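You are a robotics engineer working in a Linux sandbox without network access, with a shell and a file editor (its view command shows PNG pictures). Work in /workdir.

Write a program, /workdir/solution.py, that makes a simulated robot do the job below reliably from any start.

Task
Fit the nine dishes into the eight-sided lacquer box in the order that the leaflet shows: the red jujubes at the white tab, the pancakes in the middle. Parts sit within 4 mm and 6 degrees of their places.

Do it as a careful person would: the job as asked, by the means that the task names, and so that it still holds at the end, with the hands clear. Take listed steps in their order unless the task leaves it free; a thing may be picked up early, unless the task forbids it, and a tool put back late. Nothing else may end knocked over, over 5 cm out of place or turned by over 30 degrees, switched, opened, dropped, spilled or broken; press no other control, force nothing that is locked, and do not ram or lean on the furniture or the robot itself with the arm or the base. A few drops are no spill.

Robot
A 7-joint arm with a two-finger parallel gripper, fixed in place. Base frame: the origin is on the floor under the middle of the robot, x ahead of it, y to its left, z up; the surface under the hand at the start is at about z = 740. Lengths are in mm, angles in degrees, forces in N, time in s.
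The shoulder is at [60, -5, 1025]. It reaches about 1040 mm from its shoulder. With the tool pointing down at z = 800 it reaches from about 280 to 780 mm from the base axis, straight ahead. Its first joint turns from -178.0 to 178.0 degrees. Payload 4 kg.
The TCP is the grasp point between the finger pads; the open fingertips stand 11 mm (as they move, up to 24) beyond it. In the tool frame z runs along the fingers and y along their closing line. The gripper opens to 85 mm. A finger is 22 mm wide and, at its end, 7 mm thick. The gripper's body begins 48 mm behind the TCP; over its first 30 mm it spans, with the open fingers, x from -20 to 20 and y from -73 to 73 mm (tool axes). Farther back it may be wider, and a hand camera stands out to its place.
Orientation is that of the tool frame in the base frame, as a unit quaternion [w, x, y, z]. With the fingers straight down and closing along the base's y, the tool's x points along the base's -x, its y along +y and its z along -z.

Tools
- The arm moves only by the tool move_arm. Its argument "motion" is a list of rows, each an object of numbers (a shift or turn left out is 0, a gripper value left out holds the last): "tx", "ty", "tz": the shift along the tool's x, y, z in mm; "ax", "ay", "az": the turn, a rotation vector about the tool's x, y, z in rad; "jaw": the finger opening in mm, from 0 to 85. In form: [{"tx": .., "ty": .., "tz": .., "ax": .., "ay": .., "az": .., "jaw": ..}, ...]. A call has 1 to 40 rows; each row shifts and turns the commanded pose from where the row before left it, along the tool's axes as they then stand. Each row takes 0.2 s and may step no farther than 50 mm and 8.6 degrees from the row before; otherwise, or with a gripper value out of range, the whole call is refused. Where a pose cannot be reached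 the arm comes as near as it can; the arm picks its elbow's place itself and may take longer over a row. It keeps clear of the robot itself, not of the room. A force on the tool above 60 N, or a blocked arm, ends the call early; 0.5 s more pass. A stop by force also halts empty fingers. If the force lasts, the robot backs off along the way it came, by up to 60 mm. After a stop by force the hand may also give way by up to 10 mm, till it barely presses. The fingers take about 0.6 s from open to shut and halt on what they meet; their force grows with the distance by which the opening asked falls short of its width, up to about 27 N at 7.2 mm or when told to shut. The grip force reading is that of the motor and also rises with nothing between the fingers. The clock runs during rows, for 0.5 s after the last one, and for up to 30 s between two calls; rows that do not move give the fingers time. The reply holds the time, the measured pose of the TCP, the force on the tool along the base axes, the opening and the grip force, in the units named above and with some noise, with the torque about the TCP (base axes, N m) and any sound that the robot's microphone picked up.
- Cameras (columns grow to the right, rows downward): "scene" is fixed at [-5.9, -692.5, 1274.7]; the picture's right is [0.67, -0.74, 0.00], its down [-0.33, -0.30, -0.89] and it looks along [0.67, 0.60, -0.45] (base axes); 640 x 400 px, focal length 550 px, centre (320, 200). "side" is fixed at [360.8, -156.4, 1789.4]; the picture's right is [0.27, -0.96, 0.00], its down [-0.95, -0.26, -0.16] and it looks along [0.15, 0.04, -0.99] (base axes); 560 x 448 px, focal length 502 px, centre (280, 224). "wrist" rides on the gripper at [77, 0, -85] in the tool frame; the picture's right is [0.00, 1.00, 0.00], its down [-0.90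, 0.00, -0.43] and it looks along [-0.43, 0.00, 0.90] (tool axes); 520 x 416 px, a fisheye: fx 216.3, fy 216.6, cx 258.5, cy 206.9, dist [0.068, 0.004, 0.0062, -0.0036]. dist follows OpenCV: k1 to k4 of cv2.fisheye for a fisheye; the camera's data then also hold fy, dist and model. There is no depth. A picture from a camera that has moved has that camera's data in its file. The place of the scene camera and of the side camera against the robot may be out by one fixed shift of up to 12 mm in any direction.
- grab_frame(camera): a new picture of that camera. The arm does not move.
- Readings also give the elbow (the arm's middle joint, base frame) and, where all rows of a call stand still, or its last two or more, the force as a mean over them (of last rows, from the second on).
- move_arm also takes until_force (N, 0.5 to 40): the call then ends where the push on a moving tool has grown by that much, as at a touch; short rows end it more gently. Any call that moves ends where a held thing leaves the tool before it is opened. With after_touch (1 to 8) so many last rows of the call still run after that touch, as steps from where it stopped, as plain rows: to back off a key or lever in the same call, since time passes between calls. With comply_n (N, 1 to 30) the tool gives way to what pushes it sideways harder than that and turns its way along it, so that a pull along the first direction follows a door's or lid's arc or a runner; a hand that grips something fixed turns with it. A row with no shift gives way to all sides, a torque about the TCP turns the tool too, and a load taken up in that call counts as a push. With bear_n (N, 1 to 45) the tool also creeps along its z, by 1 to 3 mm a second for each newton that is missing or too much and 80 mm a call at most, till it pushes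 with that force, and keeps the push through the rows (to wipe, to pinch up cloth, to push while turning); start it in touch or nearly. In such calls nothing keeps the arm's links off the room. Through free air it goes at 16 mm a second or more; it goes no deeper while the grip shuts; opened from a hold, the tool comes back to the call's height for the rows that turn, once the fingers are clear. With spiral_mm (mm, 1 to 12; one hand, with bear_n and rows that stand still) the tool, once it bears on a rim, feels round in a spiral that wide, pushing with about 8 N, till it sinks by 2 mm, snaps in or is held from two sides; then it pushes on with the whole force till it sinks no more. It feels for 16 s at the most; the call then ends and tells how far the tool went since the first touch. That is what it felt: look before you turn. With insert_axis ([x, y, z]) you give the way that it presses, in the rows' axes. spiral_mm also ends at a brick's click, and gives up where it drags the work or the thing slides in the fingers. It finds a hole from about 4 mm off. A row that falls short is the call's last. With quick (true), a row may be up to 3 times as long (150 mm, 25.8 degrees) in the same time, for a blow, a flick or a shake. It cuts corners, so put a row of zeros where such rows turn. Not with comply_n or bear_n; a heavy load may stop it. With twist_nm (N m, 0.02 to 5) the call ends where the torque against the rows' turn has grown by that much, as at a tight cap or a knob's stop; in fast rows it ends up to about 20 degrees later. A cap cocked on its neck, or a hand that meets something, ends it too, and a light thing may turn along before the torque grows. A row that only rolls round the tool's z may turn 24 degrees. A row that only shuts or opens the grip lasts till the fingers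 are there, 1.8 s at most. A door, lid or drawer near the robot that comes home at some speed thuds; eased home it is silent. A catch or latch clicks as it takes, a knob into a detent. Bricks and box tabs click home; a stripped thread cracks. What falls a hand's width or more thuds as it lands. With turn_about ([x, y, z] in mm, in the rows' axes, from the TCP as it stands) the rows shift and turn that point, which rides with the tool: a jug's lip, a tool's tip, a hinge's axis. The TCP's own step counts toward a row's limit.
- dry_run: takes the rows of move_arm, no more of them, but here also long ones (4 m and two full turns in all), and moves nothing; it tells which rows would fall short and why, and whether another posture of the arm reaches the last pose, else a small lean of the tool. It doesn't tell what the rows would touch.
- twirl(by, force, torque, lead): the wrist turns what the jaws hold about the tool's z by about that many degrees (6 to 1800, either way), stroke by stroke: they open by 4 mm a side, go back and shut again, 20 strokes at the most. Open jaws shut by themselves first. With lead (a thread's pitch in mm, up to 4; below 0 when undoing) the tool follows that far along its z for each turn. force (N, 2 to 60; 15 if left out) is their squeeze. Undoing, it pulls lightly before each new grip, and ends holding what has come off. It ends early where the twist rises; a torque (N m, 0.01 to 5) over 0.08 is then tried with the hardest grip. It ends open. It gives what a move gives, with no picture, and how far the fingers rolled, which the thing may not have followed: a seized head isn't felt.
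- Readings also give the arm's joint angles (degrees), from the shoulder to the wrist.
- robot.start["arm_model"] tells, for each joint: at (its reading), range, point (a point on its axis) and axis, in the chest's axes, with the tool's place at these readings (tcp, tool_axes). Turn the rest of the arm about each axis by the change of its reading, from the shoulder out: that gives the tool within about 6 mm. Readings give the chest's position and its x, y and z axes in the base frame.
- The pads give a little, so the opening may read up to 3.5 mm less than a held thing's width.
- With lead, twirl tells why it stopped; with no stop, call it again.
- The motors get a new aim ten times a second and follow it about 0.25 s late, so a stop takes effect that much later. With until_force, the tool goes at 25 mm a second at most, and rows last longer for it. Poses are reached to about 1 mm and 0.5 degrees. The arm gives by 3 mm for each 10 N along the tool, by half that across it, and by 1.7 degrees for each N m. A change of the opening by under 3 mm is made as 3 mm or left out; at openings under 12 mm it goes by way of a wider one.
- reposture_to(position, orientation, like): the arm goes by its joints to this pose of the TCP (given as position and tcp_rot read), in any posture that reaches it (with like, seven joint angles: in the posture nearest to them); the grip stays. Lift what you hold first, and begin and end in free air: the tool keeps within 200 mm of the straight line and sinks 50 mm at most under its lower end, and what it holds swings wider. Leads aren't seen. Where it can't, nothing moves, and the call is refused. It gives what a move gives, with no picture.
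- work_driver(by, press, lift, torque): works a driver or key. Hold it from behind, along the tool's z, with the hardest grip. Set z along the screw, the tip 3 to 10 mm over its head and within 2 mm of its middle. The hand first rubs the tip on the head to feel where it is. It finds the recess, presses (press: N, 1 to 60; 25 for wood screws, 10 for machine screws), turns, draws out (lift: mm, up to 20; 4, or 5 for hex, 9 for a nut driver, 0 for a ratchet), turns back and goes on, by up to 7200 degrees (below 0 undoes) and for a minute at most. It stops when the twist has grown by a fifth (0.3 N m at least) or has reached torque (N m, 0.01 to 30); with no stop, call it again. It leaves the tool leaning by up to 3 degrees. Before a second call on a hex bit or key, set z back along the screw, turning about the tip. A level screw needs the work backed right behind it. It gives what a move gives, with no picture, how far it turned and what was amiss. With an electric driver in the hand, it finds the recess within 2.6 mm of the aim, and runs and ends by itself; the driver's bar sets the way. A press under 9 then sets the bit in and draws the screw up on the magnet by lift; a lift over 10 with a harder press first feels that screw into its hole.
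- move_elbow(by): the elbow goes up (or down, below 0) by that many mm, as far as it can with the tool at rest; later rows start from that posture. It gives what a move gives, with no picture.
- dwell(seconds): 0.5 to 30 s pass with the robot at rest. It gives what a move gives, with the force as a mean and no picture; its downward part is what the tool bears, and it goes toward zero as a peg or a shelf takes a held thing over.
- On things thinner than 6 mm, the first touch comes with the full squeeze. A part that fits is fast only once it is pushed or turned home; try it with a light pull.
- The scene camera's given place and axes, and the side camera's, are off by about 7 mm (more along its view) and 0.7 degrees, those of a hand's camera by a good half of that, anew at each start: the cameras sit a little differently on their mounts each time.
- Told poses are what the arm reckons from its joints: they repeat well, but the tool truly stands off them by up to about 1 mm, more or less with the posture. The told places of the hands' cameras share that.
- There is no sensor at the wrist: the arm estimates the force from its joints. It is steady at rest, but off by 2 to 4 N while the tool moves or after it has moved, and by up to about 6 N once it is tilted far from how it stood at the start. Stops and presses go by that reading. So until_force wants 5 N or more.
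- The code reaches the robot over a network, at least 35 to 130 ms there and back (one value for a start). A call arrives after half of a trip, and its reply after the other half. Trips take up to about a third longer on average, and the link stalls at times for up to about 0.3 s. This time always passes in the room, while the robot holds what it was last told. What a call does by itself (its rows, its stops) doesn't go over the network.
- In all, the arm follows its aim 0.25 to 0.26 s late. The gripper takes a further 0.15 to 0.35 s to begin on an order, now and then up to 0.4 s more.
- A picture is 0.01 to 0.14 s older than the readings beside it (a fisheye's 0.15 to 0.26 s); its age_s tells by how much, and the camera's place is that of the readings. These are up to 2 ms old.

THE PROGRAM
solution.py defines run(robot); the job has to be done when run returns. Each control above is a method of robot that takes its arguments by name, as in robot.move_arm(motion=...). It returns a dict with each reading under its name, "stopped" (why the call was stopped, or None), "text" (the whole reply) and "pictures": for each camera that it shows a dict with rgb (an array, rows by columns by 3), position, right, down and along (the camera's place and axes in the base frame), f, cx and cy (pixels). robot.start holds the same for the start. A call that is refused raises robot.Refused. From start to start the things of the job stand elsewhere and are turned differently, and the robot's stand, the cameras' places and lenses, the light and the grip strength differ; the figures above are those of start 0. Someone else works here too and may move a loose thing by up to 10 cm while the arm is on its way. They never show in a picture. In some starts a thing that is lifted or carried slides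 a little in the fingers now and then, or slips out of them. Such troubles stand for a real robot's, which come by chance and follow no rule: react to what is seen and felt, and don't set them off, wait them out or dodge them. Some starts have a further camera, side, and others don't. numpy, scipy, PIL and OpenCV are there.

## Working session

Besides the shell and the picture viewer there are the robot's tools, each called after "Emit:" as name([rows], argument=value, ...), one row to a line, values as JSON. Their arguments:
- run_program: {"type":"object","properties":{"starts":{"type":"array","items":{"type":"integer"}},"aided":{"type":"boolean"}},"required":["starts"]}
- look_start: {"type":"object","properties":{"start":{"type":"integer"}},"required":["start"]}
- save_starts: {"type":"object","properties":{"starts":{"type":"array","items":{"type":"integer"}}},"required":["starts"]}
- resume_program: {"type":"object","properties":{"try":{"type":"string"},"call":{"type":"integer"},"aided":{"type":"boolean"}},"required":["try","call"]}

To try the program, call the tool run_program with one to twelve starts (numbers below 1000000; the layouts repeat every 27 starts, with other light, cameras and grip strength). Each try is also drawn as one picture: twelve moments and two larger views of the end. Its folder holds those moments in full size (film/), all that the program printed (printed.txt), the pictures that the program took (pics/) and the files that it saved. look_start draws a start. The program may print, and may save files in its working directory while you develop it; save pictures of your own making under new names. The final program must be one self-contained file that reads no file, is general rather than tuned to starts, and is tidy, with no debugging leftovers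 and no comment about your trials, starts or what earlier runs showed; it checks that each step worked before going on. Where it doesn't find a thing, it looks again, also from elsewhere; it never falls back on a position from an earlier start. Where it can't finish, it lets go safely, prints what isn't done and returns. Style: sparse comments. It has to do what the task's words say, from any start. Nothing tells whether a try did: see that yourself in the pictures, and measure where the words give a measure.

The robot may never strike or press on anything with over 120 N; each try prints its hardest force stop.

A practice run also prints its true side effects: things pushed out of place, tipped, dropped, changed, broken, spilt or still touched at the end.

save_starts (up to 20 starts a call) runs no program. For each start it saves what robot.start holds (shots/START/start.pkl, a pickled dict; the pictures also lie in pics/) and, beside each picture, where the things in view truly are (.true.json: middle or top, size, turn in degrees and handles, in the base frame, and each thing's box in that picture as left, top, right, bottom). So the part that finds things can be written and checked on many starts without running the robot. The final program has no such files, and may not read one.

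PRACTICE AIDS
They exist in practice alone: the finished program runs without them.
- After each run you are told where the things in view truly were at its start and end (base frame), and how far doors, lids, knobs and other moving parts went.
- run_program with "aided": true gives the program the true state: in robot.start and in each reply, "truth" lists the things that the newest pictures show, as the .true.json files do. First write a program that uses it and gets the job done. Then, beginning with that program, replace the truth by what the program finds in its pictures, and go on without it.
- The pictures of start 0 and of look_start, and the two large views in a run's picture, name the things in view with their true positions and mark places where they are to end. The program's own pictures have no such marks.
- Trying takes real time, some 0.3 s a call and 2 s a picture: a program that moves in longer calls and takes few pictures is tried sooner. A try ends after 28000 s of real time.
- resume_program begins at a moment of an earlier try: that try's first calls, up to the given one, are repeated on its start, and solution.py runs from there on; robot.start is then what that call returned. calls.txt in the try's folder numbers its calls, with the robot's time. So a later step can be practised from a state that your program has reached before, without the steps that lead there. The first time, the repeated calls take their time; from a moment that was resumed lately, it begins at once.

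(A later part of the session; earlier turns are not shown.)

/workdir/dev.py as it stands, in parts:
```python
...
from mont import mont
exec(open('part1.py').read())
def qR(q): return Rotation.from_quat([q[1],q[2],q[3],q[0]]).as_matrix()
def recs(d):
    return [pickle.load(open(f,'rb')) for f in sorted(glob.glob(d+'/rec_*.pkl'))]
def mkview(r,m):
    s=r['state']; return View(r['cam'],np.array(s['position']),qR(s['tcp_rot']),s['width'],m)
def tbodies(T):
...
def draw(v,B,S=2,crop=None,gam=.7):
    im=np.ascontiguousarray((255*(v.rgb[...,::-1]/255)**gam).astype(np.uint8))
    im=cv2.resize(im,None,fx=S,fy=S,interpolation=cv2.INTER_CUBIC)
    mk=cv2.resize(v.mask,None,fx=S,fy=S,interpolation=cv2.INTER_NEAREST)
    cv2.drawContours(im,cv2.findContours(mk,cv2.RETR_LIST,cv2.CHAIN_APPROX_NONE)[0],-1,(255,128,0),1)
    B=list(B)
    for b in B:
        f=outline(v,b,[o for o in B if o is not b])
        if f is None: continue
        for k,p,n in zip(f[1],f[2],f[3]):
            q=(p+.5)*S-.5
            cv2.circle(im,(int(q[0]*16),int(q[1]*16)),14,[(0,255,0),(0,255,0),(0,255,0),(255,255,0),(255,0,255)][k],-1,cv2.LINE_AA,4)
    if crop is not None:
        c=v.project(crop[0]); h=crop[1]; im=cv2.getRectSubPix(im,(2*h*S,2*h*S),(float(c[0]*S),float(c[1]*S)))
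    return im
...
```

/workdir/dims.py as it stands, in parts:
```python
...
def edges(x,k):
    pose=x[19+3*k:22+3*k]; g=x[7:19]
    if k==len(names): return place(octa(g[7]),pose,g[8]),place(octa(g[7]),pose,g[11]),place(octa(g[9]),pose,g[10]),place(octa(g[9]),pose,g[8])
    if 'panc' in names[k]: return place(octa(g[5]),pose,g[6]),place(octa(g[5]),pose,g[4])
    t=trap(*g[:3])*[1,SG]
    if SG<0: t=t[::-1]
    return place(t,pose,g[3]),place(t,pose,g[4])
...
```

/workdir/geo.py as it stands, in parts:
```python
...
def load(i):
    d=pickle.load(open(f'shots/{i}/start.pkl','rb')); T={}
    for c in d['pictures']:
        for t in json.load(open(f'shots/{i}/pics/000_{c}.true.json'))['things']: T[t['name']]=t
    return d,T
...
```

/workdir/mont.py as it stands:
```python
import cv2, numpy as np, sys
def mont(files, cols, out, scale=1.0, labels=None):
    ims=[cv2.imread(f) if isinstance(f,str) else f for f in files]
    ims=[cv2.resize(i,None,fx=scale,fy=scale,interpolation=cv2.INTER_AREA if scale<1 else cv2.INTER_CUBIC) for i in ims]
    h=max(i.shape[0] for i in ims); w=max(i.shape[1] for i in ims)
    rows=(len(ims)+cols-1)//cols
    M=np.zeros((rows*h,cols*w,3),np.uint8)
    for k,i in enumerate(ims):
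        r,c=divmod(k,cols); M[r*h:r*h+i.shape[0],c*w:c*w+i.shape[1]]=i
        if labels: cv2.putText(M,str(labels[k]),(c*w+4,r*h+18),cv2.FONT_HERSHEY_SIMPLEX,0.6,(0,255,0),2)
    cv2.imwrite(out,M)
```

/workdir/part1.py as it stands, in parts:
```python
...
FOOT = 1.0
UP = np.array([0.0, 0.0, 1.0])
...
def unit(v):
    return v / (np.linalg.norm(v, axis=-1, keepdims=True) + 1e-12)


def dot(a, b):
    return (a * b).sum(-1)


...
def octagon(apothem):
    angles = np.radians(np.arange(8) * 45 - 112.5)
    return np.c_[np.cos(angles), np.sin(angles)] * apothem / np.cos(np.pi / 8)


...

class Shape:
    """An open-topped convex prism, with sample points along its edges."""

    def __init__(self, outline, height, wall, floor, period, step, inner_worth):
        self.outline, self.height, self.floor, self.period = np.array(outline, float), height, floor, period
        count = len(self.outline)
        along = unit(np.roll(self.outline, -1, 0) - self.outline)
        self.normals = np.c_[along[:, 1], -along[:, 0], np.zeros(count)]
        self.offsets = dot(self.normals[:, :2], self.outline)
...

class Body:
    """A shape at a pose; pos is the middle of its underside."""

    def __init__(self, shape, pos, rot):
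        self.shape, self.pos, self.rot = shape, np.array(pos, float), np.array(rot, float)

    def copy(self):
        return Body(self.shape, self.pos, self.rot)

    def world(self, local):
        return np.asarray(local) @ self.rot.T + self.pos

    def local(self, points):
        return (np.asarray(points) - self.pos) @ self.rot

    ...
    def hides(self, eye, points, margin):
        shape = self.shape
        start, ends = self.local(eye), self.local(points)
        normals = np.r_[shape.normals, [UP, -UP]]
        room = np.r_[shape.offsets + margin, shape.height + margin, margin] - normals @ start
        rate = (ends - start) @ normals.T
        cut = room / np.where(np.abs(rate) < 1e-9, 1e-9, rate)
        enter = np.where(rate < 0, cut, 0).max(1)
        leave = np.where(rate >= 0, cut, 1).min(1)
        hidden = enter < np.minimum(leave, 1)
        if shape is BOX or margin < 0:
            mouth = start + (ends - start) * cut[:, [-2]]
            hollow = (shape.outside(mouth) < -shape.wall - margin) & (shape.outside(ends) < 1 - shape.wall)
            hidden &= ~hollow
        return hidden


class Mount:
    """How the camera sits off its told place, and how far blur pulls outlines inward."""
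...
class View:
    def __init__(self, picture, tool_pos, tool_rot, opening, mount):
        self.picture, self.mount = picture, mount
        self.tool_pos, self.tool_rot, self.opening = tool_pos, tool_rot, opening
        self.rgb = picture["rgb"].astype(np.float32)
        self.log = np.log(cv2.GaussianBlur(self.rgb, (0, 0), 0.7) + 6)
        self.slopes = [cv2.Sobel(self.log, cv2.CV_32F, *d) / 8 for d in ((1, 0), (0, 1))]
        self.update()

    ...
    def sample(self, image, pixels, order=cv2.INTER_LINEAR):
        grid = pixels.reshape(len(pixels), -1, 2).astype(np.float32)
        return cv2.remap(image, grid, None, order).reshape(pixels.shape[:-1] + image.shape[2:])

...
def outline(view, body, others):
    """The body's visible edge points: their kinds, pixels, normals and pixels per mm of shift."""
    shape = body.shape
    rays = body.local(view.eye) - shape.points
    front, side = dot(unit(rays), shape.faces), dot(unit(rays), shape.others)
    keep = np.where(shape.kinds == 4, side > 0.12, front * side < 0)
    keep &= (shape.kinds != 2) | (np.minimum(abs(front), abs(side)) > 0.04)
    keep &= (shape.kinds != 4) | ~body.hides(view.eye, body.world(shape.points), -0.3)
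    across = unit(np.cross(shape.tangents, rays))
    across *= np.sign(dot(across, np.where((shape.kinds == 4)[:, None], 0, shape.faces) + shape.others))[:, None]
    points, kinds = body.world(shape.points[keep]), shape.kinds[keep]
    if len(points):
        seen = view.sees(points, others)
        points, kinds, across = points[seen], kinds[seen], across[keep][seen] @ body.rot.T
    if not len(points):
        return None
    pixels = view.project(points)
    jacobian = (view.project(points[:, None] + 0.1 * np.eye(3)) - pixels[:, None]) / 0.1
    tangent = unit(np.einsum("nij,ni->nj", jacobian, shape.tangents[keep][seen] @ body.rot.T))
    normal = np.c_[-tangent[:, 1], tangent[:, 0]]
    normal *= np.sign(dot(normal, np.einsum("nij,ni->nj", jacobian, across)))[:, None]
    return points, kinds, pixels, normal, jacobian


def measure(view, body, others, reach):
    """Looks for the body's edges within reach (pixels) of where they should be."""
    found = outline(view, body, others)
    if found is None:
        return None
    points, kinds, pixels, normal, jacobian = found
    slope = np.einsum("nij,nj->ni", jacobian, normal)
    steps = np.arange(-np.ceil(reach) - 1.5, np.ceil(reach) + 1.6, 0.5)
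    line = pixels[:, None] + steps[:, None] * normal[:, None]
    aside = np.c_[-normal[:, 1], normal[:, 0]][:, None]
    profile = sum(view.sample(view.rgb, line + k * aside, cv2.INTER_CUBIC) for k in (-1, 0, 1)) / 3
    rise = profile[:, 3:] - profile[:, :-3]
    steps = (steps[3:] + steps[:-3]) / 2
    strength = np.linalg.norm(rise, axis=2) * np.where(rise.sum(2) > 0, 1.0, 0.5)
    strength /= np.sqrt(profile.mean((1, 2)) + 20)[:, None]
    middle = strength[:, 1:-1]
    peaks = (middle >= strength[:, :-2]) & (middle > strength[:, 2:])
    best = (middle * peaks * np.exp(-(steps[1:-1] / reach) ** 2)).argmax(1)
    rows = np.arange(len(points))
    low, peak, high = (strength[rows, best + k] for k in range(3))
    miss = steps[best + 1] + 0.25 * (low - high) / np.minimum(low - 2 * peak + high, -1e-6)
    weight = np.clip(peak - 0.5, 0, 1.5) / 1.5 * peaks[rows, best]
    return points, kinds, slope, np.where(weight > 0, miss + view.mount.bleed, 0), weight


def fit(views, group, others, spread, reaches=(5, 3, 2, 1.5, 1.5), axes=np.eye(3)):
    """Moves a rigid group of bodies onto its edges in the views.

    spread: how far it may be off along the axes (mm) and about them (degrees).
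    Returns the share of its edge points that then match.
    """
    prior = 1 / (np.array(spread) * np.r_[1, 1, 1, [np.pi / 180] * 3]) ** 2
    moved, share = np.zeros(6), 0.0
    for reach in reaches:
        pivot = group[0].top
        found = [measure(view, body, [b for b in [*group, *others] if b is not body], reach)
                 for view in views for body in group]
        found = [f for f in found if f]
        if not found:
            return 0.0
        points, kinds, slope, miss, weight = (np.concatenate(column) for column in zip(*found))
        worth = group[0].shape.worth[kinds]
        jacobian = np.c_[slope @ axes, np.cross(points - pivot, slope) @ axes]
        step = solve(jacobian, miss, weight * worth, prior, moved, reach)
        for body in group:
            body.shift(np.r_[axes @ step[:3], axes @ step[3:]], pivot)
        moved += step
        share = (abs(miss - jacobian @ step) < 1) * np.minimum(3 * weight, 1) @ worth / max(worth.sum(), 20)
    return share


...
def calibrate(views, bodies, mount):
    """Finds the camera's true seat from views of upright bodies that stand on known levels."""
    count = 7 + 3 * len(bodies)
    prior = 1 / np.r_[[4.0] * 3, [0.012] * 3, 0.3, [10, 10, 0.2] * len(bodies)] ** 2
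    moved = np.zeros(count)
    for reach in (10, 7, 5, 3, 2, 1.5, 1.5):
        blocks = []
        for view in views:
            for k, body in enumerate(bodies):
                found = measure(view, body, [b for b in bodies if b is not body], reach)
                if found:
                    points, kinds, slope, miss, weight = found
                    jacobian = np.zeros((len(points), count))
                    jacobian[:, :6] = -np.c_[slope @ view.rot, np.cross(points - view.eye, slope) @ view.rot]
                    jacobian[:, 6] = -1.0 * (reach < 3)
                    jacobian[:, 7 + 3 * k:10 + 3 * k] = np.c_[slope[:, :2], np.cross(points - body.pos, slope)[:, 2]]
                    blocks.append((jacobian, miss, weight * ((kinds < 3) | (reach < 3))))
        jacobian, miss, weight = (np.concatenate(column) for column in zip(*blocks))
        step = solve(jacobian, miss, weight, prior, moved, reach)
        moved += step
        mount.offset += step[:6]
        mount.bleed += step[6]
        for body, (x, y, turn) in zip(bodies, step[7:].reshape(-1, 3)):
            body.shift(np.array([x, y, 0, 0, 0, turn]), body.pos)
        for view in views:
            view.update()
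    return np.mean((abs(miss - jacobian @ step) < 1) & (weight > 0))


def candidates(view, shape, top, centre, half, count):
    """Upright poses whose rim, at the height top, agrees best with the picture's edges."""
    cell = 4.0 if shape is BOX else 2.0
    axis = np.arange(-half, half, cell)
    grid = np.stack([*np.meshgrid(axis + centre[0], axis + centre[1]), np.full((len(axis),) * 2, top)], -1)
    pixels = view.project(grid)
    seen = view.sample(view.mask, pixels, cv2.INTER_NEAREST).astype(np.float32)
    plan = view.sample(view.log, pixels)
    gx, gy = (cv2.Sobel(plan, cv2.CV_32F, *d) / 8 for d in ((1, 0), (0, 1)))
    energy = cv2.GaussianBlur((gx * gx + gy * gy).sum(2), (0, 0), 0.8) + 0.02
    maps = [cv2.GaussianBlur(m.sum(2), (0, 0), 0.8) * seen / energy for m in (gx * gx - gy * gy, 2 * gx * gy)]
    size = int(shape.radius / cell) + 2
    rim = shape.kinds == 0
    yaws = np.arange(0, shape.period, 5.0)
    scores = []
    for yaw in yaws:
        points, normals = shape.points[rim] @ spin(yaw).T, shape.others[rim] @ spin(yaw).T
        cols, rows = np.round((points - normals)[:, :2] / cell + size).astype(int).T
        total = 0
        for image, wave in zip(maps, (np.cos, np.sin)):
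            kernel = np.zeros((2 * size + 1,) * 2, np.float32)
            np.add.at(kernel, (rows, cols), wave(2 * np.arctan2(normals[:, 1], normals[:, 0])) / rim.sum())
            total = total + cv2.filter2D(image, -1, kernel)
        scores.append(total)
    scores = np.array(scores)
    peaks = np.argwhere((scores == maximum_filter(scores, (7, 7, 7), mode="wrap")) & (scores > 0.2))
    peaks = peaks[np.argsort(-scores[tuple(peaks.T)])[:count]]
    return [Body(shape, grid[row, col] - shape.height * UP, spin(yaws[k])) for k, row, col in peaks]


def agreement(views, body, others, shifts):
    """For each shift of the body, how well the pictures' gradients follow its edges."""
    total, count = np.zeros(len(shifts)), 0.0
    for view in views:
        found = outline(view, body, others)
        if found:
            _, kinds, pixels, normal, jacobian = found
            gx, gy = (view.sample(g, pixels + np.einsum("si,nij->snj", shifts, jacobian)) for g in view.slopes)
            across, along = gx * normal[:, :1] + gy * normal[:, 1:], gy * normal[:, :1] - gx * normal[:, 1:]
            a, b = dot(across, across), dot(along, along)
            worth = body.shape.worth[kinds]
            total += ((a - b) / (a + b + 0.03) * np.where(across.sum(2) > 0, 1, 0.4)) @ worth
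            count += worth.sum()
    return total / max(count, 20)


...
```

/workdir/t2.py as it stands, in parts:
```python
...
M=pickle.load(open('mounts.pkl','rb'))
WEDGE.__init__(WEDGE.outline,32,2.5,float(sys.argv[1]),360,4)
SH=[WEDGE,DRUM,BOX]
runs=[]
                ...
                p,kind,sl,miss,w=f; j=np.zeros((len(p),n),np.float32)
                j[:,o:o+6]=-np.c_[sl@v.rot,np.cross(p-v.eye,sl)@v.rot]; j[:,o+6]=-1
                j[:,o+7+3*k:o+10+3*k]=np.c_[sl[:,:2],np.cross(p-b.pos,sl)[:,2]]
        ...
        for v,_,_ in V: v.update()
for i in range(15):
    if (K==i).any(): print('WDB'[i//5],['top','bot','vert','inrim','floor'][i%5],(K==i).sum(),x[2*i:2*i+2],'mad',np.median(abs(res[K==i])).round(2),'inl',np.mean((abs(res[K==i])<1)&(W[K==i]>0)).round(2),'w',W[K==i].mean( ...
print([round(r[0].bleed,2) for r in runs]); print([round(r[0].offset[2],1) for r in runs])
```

View /workdir/v/a.png

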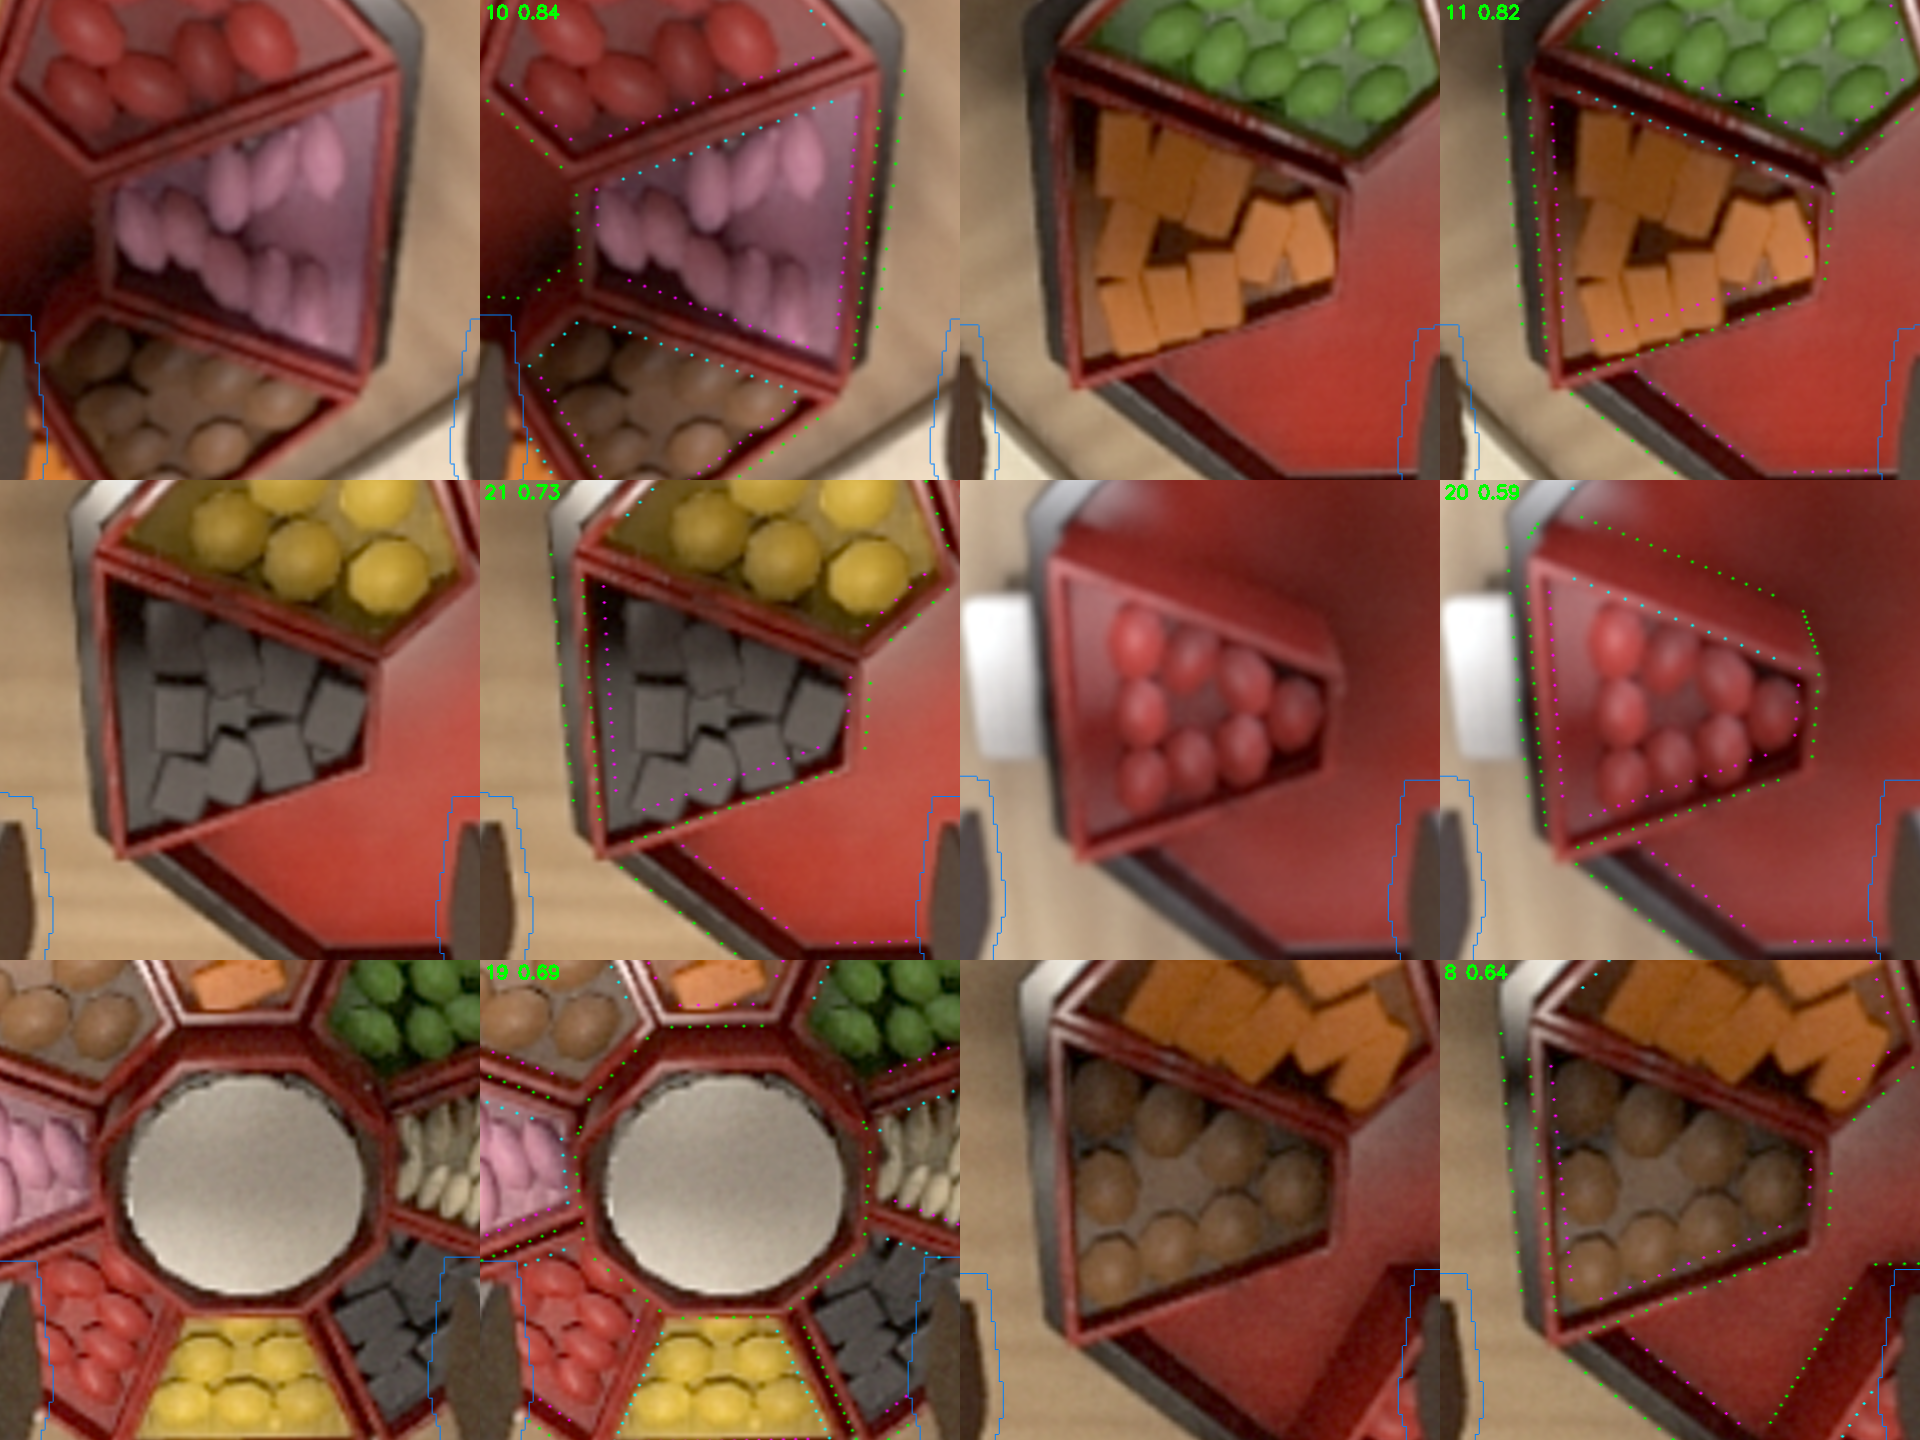

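```bash
cd /workdir && python3 - <<'EOF'
s=open('part1.py').read()
a=s.index("class Shape:"); b=s.index("class Body:")
s=s[:a]+'''# Kinds of edge, each with the mix of (red, green, lacquer) that rises across it.
TOP, BASE, CORNER, LIP, BRINK, FLOOR = range(6)
CUES = np.array([(0, 1, 0)] * 3 + [(0, 0, -1.5)] + [(1, 0, 0)] * 2, np.float32)


class Shape:
    """An open-topped convex prism, with sample points along its edges."""

    def __init__(self, outline, height, wall, period, step, floor=None):
        self.outline, self.height, self.wall, self.period = np.array(outline, float), height, wall, period
        count = len(self.outline)
        along = unit(np.roll(self.outline, -1, 0) - self.outline)
        self.normals = np.c_[along[:, 1], -along[:, 0], np.zeros(count)]
        self.offsets = dot(self.normals[:, :2], self.outline)
        self.radius = np.linalg.norm(self.outline, axis=1).max()
        before = np.roll(self.normals, 1, 0)
        outer = np.c_[self.outline, np.zeros(count)]
        inner = outer - wall * (before + self.normals) / (1 + dot(before, self.normals))[:, None]
        rows = []

        def edge(a, b, face, other, kind):
            for t in np.linspace(0.12, 0.88, max(2, int(np.linalg.norm(b - a) / step))):
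                rows.append(np.r_[a + t * (b - a), unit(b - a), face, other, kind])

        for i, normal in enumerate(self.normals):
            side = [i, (i + 1) % count]
            edge(*outer[side] + height * UP, UP, normal, TOP)
            edge(*outer[side] + FOOT * UP, -UP, normal, BASE)
            edge(outer[i], outer[i] + height * UP, before[i], normal, CORNER)
            edge(*inner[side] + height * UP, UP, -normal, BRINK if floor else LIP)
            if floor:
                edge(*inner[side] + floor * UP, UP, -normal, FLOOR)
        rows = np.array(rows)
        self.points, self.tangents, self.faces, self.others = np.split(rows[:, :12], 4, axis=1)
        self.kinds = rows[:, 12].astype(int)

    def outside(self, points):
        """Distance of local points beyond the outline, negative inside."""
        return (points @ self.normals.T - self.offsets).max(-1)


WEDGE = Shape([(-35.3, -28), (35.3, -28), (12.1, 28), (-12.1, 28)], 32, 2.2, 360, 4)
DRUM = Shape(octagon(29.5), 46, 2.2, 45, 4)
BOX = Shape(octagon(95.5), 26, 8.2, 45, 6, floor=12)


'''+s[b:]
s=s.replace("""        self.slopes = [cv2.Sobel(self.log, cv2.CV_32F, *d) / 8 for d in ((1, 0), (0, 1))]
""","""        red, green, blue = cv2.split(self.rgb)
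        self.cues = cv2.merge([red, green, red - green - abs(green - blue)])
        self.cues /= np.sqrt(cv2.GaussianBlur(self.rgb.mean(2), (0, 0), 12) + 20)[..., None]
        smooth = cv2.GaussianBlur(self.cues, (0, 0), 0.7)
        self.slopes = [cv2.Sobel(smooth, cv2.CV_32F, *d) / 8 for d in ((1, 0), (0, 1))]
""")
a=s.index("    keep = np.where(shape.kinds == 4"); b=s.index("    points, kinds = body.world(shape.points[keep])")
s=s[:a]+'''    kinds = shape.kinds
    keep = np.select([kinds == LIP, kinds == FLOOR], [front > 0.3, side > 0.12], front * side < 0)
    keep &= (kinds != CORNER) | (np.minimum(abs(front), abs(side)) > 0.04)
    across = np.cross(shape.tangents, rays)
    across *= np.sign(dot(across, shape.faces * (kinds < LIP)[:, None] + shape.others))[:, None]
'''+s[b:]
s=s.replace("""    profile = sum(view.sample(view.rgb, line + k * aside, cv2.INTER_CUBIC) for k in (-1, 0, 1)) / 3
    rise = profile[:, 3:] - profile[:, :-3]
    steps = (steps[3:] + steps[:-3]) / 2
    strength = np.linalg.norm(rise, axis=2) * np.where(rise.sum(2) > 0, 1.0, 0.5)
    strength /= np.sqrt(profile.mean((1, 2)) + 20)[:, None]
""","""    profile = sum(view.sample(view.cues, line + k * aside, cv2.INTER_CUBIC) for k in (-1, 0, 1)) / 3
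    strength = dot(profile[:, 3:] - profile[:, :-3], CUES[kinds, None])
    steps = (steps[3:] + steps[:-3]) / 2
""")
s=s.replace("weight = np.clip(peak - 0.5, 0, 1.5) / 1.5 * peaks[rows, best]","weight = np.clip((peak - 0.4) / 1.6, 0, 1) * peaks[rows, best]")
s=s.replace("miss + view.mount.bleed, 0)","miss + view.mount.bleed * (kinds != LIP), 0)")
s=s.replace("        worth = group[0].shape.worth[kinds]\n","        worth = np.where(kinds == LIP, 0.5, 1.0)\n")
s=s.replace("jacobian[:, 6] = -1.0 * (reach < 3)","jacobian[:, 6] = -1.0 * (reach < 3) * (kinds != LIP)").replace("(kinds < 3) | (reach < 3)","(kinds < LIP) | (reach < 3)")
a=s.index("            gx, gy = (view.sample(g, pixels + np"); b=s.index("    return total / max(count, 20)")
s=s[:a]+'''            shifted = pixels + np.einsum("si,nij->snj", shifts, jacobian)
            gx, gy = (dot(view.sample(slope, shifted), CUES[kinds]) for slope in view.slopes)
            across, along = gx * normal[:, 0] + gy * normal[:, 1], gy * normal[:, 0] - gx * normal[:, 1]
            total += ((np.maximum(across, 0) - abs(along)) / (np.hypot(gx, gy) + 0.7)).sum(1)
            count += len(kinds)
'''+s[b:]
s=s.replace("shape.kinds == 0","shape.kinds == TOP").replace("shape.height + margin, margin] - normals","shape.height + margin, margin] - normals").replace("if shape is BOX or margin < 0:","if shape is BOX:")
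open('part1.py','w').write(s)
s=open('dev.py').read()
s=s.replace("(255,255,0),(255,0,255)][k]","(255,255,0),(255,255,0),(255,0,255)][k]"); open('dev.py','w').write(s)
s=open('t2.py').read()
s=s.replace("WEDGE.__init__(WEDGE.outline,32,2.5,float(sys.argv[1]),360,4)\n","").replace("3*5*2","3*6*2").replace("*5+kind","*6+kind").replace("range(15)","range(18)").replace("i//5","i//6").replace("'inrim','floor'][i%5]","'lip','brink','floor'][i%6]").replace("pr[21]","pr[25]").replace("j[:,o+6]=-1","j[:,o+6]=-1.*(kind!=LIP)")
open('t2.py','w').write(s)
EOF
python3 t2.py; python3 t6.py
```

```text
W top 14910 [ 0.12 -0.01] mad 0.23 inl 0.95 w 0.98
W bot 12749 [ 0.15 -0.12] mad 0.18 inl 0.93 w 0.93
W vert 7868 [-0.06  0.  ] mad 0.17 inl 0.97 w 0.97
W lip 23549 [-1.05 -0.37] mad 0.49 inl 0.74 w 0.82
D top 1866 [0.1  0.24] mad 0.22 inl 0.94 w 0.96
D bot 1965 [0.2  0.18] mad 0.17 inl 0.92 w 0.92
D vert 1455 [ 0.07 -0.  ] mad 0.19 inl 0.83 w 0.84
D lip 2886 [-0.67 -0.06] mad 0.5 inl 0.78 w 0.96
B top 8584 [ 0.05 -0.  ] mad 0.17 inl 0.97 w 0.98
B bot 2608 [0.24 0.6 ] mad 0.2 inl 0.84 w 0.86
B vert 329 [-0.2  0. ] mad 0.21 inl 0.88 w 0.88
B brink 2086 [-0.27 -0.43] mad 0.23 inl 0.89 w 0.93
B floor 7560 [-0.94  1.46] mad 0.19 inl 0.99 w 1.0
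[np.float64(0.46), np.float64(0.35), np.float64(0.28), np.float64(0.57), np.float64(0.33), np.float64(0.44), np.float64(0.38), np.float64(0.36), np.float64(0.39)]
[np.float64(3.0), np.float64(3.6), np.float64(-6.7), np.float64(-5.3), np.float64(-4.8), np.float64(6.1), np.float64(-1.7), np.float64(-0.5), np.float64(1.7)]
start10 hover [-0.03 -0.17 -0.12] lift [-0.01 -0.16 -0.34] over [-0.97 -0.18  0.73] box [-0.17  0.12 -0.15] after [0.41 0.49 0.1 ]
start11 hover [ 0.16 -0.2  -0.13] lift [ 0.04 -0.32 -0.68] over [-0.4   0.08 -0.54] box [ 0.07  0.24 -0.13] after [ 0.47 -0.53  0.07]
start19 hover [ 0.04 -0.02 -0.01] lift [-0.25  0.06 -0.2 ] over [-0.89 -0.33  0.99] box [-0.13  0.29 -0.07] after [ 1.57 -0.34  0.11]
start20 hover [0.32 0.05 0.09] lift [-0.26 -0.02 -0.15] over [-1.05 -0.15  0.95] box [ 0.16  0.18 -0.09] after [ 1.27 -0.69  0.03]
start21 hover [-0.22  0.17  0.01] lift [-0.38  0.13 -0.08] over [-0.7   0.5   0.73] box [ 0.03  0.05 -0.09] after [1.12 0.63 0.08]
start22 hover [-0.32 -0.19 -0.01] lift [-0.8  -0.46 -0.1 ] over [-1.39 -0.02  0.62] box [-0.89  0.65 -0.12] after [ 0.02 -0.22  0.1 ]
start24 hover [-0.09  0.01 -0.02] lift [-0.53 -0.12 -0.09] over [-0.75  0.03  0.48] box [-0.05 -0.07 -0.05] after [ 0.19 -0.16  0.16]
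start8 hover [-0.5  -0.06 -0.11] lift [-0.45 -0.13 -0.38] over [-0.79  0.3   0.86] box [ 0.11  0.21 -0.11] after [1.3  0.19 0.09]
start25 hover [ 0.04  0.17 -0.  ] lift [-0.29  0.32 -0.48] over [-0.29 -0.07  0.  ] box [ 0.22  0.37 -0.04] after [0.79 0.45 0.14]
hover mean [-0.06 -0.03 -0.03 -0.07  0.01  0.84] std [0.51 0.43 0.12 0.36 0.   0.09] minshare [0.6  0.6  0.64 0.66 0.66 0.67]
[]
lift mean [-0.32 -0.08 -0.29 -0.03  0.33  0.81] std [0.68 0.65 0.7  0.26 0.26 0.12] minshare [0.22 0.53 0.64 0.65 0.65 0.65]
[[-2.05  0.06  0.62 -0.13  0.13  0.66  6.   10.  ]
 [ 1.95 -4.11 -4.56 -0.89  0.37  0.22  8.   11.  ]
 [-3.17 -0.7   2.66  0.65  0.03  0.53  0.   22.  ]]
over mean [-0.81  0.02  0.55 -0.05  0.48  0.62] std [0.75 0.55 1.18 0.26 0.42 0.07] minshare [0.44 0.46 0.49 0.49 0.49 0.49]
[[-2.42  1.44  2.35 -0.09  0.56  0.53  7.   10.  ]
 [-1.16 -0.45  1.57 -0.41  1.06  0.49  8.   10.  ]
 [ 1.66  1.39 -2.58 -0.5   1.86  0.62  1.   11.  ]
 [-1.85 -0.76  4.93  0.05  0.26  0.59  8.   19.  ]
 [-0.98 -0.33  1.01 -0.25  0.62  0.49  0.   20.  ]
 [-1.07  0.24  2.5  -0.46  1.17  0.52  3.   20.  ]
 [-0.79 -0.23  1.55 -0.28  1.08  0.49  8.   20.  ]
 [-2.07  0.44  3.31 -0.1   0.2   0.44  8.   21.  ]
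 [-1.92 -0.65  2.76  0.07  0.28  0.54  0.   22.  ]
 [-2.66 -0.95  2.18 -0.26  0.31  0.61  7.   22.  ]
 [-1.63 -0.14  1.57  0.02  1.61  0.49  8.   22.  ]
 [-1.52  0.01  1.81 -0.03  1.37  0.5   8.   24.  ]
 [-0.55  0.74  2.62  0.06  0.95  0.59  7.    8.  ]
 [-2.1  -0.34  3.61  0.07  0.05  0.46  8.    8.  ]]
box mean [-0.07  0.23 -0.09 -0.09  0.01  0.91] std [0.82 0.74 0.13 0.35 0.01 0.14] minshare [0.   0.5  0.65 0.7  0.73 0.74]
[[-2.91  2.84 -0.   -0.04  0.    0.5   8.   19.  ]
 [-1.03  2.1  -0.07 -0.36  0.    0.65  5.   22.  ]
 [-6.05  3.99  0.03  1.3   0.    0.    7.   22.  ]]
after mean [ 0.8  -0.01  0.1  -0.15  0.    0.51] std [1.34 1.54 0.13 0.96 0.   0.12] minshare [0.29 0.3  0.32 0.32 0.33 0.34]
[[ 3.58  1.29 -0.05 -0.65  0.    0.35  0.   10.  ]
 [ 0.23  0.61  0.24 -0.4   0.01  0.33  1.   10.  ]
 [-0.42 -1.64  0.22 -0.36  0.    0.42  2.   10.  ]
 [-0.83 -0.24  0.1  -0.34  0.    0.42  5.   10.  ]
 [ 0.23  4.31 -0.15 -0.33  0.    0.65  7.   10.  ]
 [ 0.26 -0.49  0.07  0.73  0.01  0.46  8.   10.  ]
 [ 0.85  0.31  0.18  0.7   0.    0.38  0.   11.  ]
 [ 2.21  0.92  0.15 -0.04  0.    0.46  1.   11.  ]
 [-1.35 -0.83  0.42  0.13  0.    0.44  2.   11.  ]
 [ 0.1  -4.28 -0.22  0.17  0.01  0.53  5.   11.  ]
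 [ 2.37  0.54  0.08  0.17  0.    0.56  6.   11.  ]
 [-1.46 -1.02 -0.17  0.25  0.01  0.37  7.   11.  ]
 [ 3.95  0.97  0.06  0.32  0.    0.43  0.   19.  ]
 [ 2.13  0.48  0.17 -1.11  0.    0.44  1.   19.  ]
 [-1.31 -1.41  0.16 -0.68  0.    0.38  2.   19.  ]
 [-0.19 -0.74  0.17 -0.29  0.01  0.49  3.   19.  ]
 [ 2.34  0.48  0.18 -0.45  0.    0.71  4.   19.  ]
 [ 2.8   1.02  0.17 -0.02  0.    0.67  6.   19.  ]
 [ 2.03 -4.69 -0.11  0.33  0.    0.63  7.   19.  ]
 [ 2.04 -4.02 -0.26  0.68  0.    0.43  0.   20.  ]
 [ 2.7   0.89  0.04  0.37  0.    0.43  1.   20.  ]
 [ 0.21  0.12  0.19 -2.59  0.    0.43  2.   20.  ]
 [-0.35 -1.21  0.08  0.    0.    0.44  3.   20.  ]
 [ 2.04  0.26  0.1  -0.32  0.    0.6   4.   20.  ]
 [-0.63 -3.08 -0.17 -2.05  0.    0.32  5.   20.  ]
 [ 2.89  0.68  0.13 -0.01  0.    0.69  6.   20.  ]
 [ 2.23  0.83  0.07 -0.2   0.    0.49  7.   20.  ]
 [ 0.3  -0.7   0.11  0.05  0.01  0.44  8.   20.  ]
 [-0.19  0.22  0.26 -1.7   0.01  0.49  0.   21.  ]
 [ 2.57  0.71  0.08 -0.47  0.    0.57  1.   21.  ]
 [ 3.28  1.97  0.16 -0.39  0.    0.74  2.   21.  ]
 [ 0.68 -3.32 -0.21 -0.09  0.01  0.63  3.   21.  ]
 [ 2.07  0.79  0.1   0.14  0.    0.47  4.   21.  ]
 [ 0.92 -0.46  0.26 -0.86  0.    0.48  5.   21.  ]
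 [-0.21  0.2   0.25 -0.4   0.    0.47  6.   21.  ]
 [ 1.5   4.72 -0.24 -0.28  0.01  0.59  7.   21.  ]
 [ 0.95  0.11  0.12  0.62  0.    0.29  0.   22.  ]
 [ 0.7  -0.39  0.24  0.04  0.01  0.34  1.   22.  ]
 [ 0.3   0.73  0.05  2.45  0.    0.38  2.   22.  ]
 [-0.97 -0.1   0.12 -0.67  0.    0.43  3.   22.  ]
 [ 0.72  0.54  0.17 -0.53  0.01  0.36  4.   22.  ]
 [-0.2   1.42  0.16 -1.46  0.    0.49  5.   22.  ]
 [-0.02 -3.93 -0.25 -0.1   0.01  0.59  7.   22.  ]
 [-0.9  -0.78  0.15  0.69  0.01  0.48  8.   22.  ]
 [ 0.11 -2.43 -0.14 -3.9   0.    0.3   0.   24.  ]
 [ 0.08  0.27  0.19 -1.    0.01  0.35  1.   24.  ]
 [ 0.14 -0.18  0.15 -2.27  0.    0.53  2.   24.  ]
 [-0.39  0.06  0.2   0.17  0.    0.48  3.   24.  ]
 [-0.12  0.83  0.31 -0.29  0.01  0.5   4.   24.  ]
 [ 2.62  0.55  0.17  0.13  0.    0.59  6.   24.  ]
 [ 0.61 -2.12  0.13 -1.15  0.    0.42  0.    8.  ]
 [ 0.38 -0.42  0.1  -2.26  0.    0.34  1.    8.  ]
 [ 1.21  2.32 -0.01 -0.64  0.01  0.32  2.    8.  ]
 [ 2.41  0.6   0.06 -0.11  0.    0.56  4.    8.  ]
 [ 2.65  1.38  0.09  0.22  0.    0.72  5.    8.  ]
 [ 2.78  1.19  0.11  0.77  0.    0.66  6.    8.  ]
 [ 2.56 -0.91  0.07  0.63  0.    0.7   7.    8.  ]
 [ 2.12  1.09  0.02  0.69  0.    0.37  0.   25.  ]
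 [-0.51  0.35  0.16 -0.06  0.    0.39  1.   25.  ]
 [-0.57 -0.88  0.25 -1.02  0.    0.46  2.   25.  ]
 [ 0.77  0.58  0.26  0.43  0.01  0.39  3.   25.  ]
 [ 2.12  0.17  0.17  0.76  0.    0.59  4.   25.  ]
 [ 3.3   1.48  0.13  0.58  0.    0.61  6.   25.  ]
 [-0.5   0.99  0.07 -0.23  0.    0.49  7.   25.  ]]
```

```bash
cd /workdir && cat > t5.py <<'EOF'
exec(open('dev.py').read())
np.set_printoptions(precision=2,suppress=True,linewidth=200)
M=pickle.load(open('mounts.pkl','rb')); ims=[];L=[]
for s,n in ((10,'rice puff'),(11,'persimmon'),(21,'sesame sweet'),(19,'ginkgo nut')):
    d=f'runs/006_start{s}'; R=recs(d); m=Mount(); m.offset,m.bleed=M[d]; r=[r for r in R if r['tag']=='after '+n][0]; v=mkview(r,m); T=tbodies(r['truth']); b=T[n]
    print(r['truth'][n+' dish'],R[-1]['truth'][n+' dish']['centre'],r['state']['position'],T['box'].local(b.pos))
    c=(b.top,60)
    ims.append(draw(v,T.values(),4,c,.7)); L.append('truth')
    sh=fit([v],[b],[T[k] for k in T if k!=n],(3,3,.5,.1,.1,3),(3,2,1.5,1.5)); ims.append(draw(v,T.values(),4,c,.7)); L.append(f'{s} {sh:.2f}'); print(b.pos)
mont(ims,4,'v/a.png',1,L)
EOF
python3 t5.py
```

```text
{'name': 'rice puff dish', 'centre': [578.0, 49.0, 768.0], 'size': [71.0, 56.0, 32.0], 'yaw': -136.0, 'tilt': 0, 'foot_top_z': [752.0, 784.0]} [578.0, 49.0, 768.0] [577.5, 49.5, 851.3] [-41.42 -41.73  12.  ]
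[578.81  49.04 751.86]
{'name': 'persimmon dish', 'centre': [646.0, 106.0, 768.0], 'size': [71.0, 56.0, 32.0], 'yaw': 144.0, 'tilt': 0, 'foot_top_z': [752.0, 784.0]} [646.0, 106.0, 768.0] [645.5, 107.1, 850.9] [-41.67  42.14  12.  ]
[646.32 104.24 751.89]
{'name': 'sesame sweet dish', 'centre': [619.0, 107.0, 768.0], 'size': [71.0, 56.0, 32.0], 'yaw': 179.0, 'tilt': 0, 'foot_top_z': [752.0, 784.0]} [619.0, 107.0, 768.0] [618.8, 106.5, 851.2] [59.87  0.05 12.  ]
[621.44 106.49 751.87]
{'name': 'ginkgo nut dish', 'centre': [669.0, 11.0, 768.0], 'size': [71.0, 56.0, 32.0], 'yaw': 91.0, 'tilt': 0, 'foot_top_z': [752.0, 784.0]} [669.0, 11.0, 768.0] [669.3, 11.0, 851.0] [ 0.17 59.01 12.  ]
[669.36   8.27 751.82]
```

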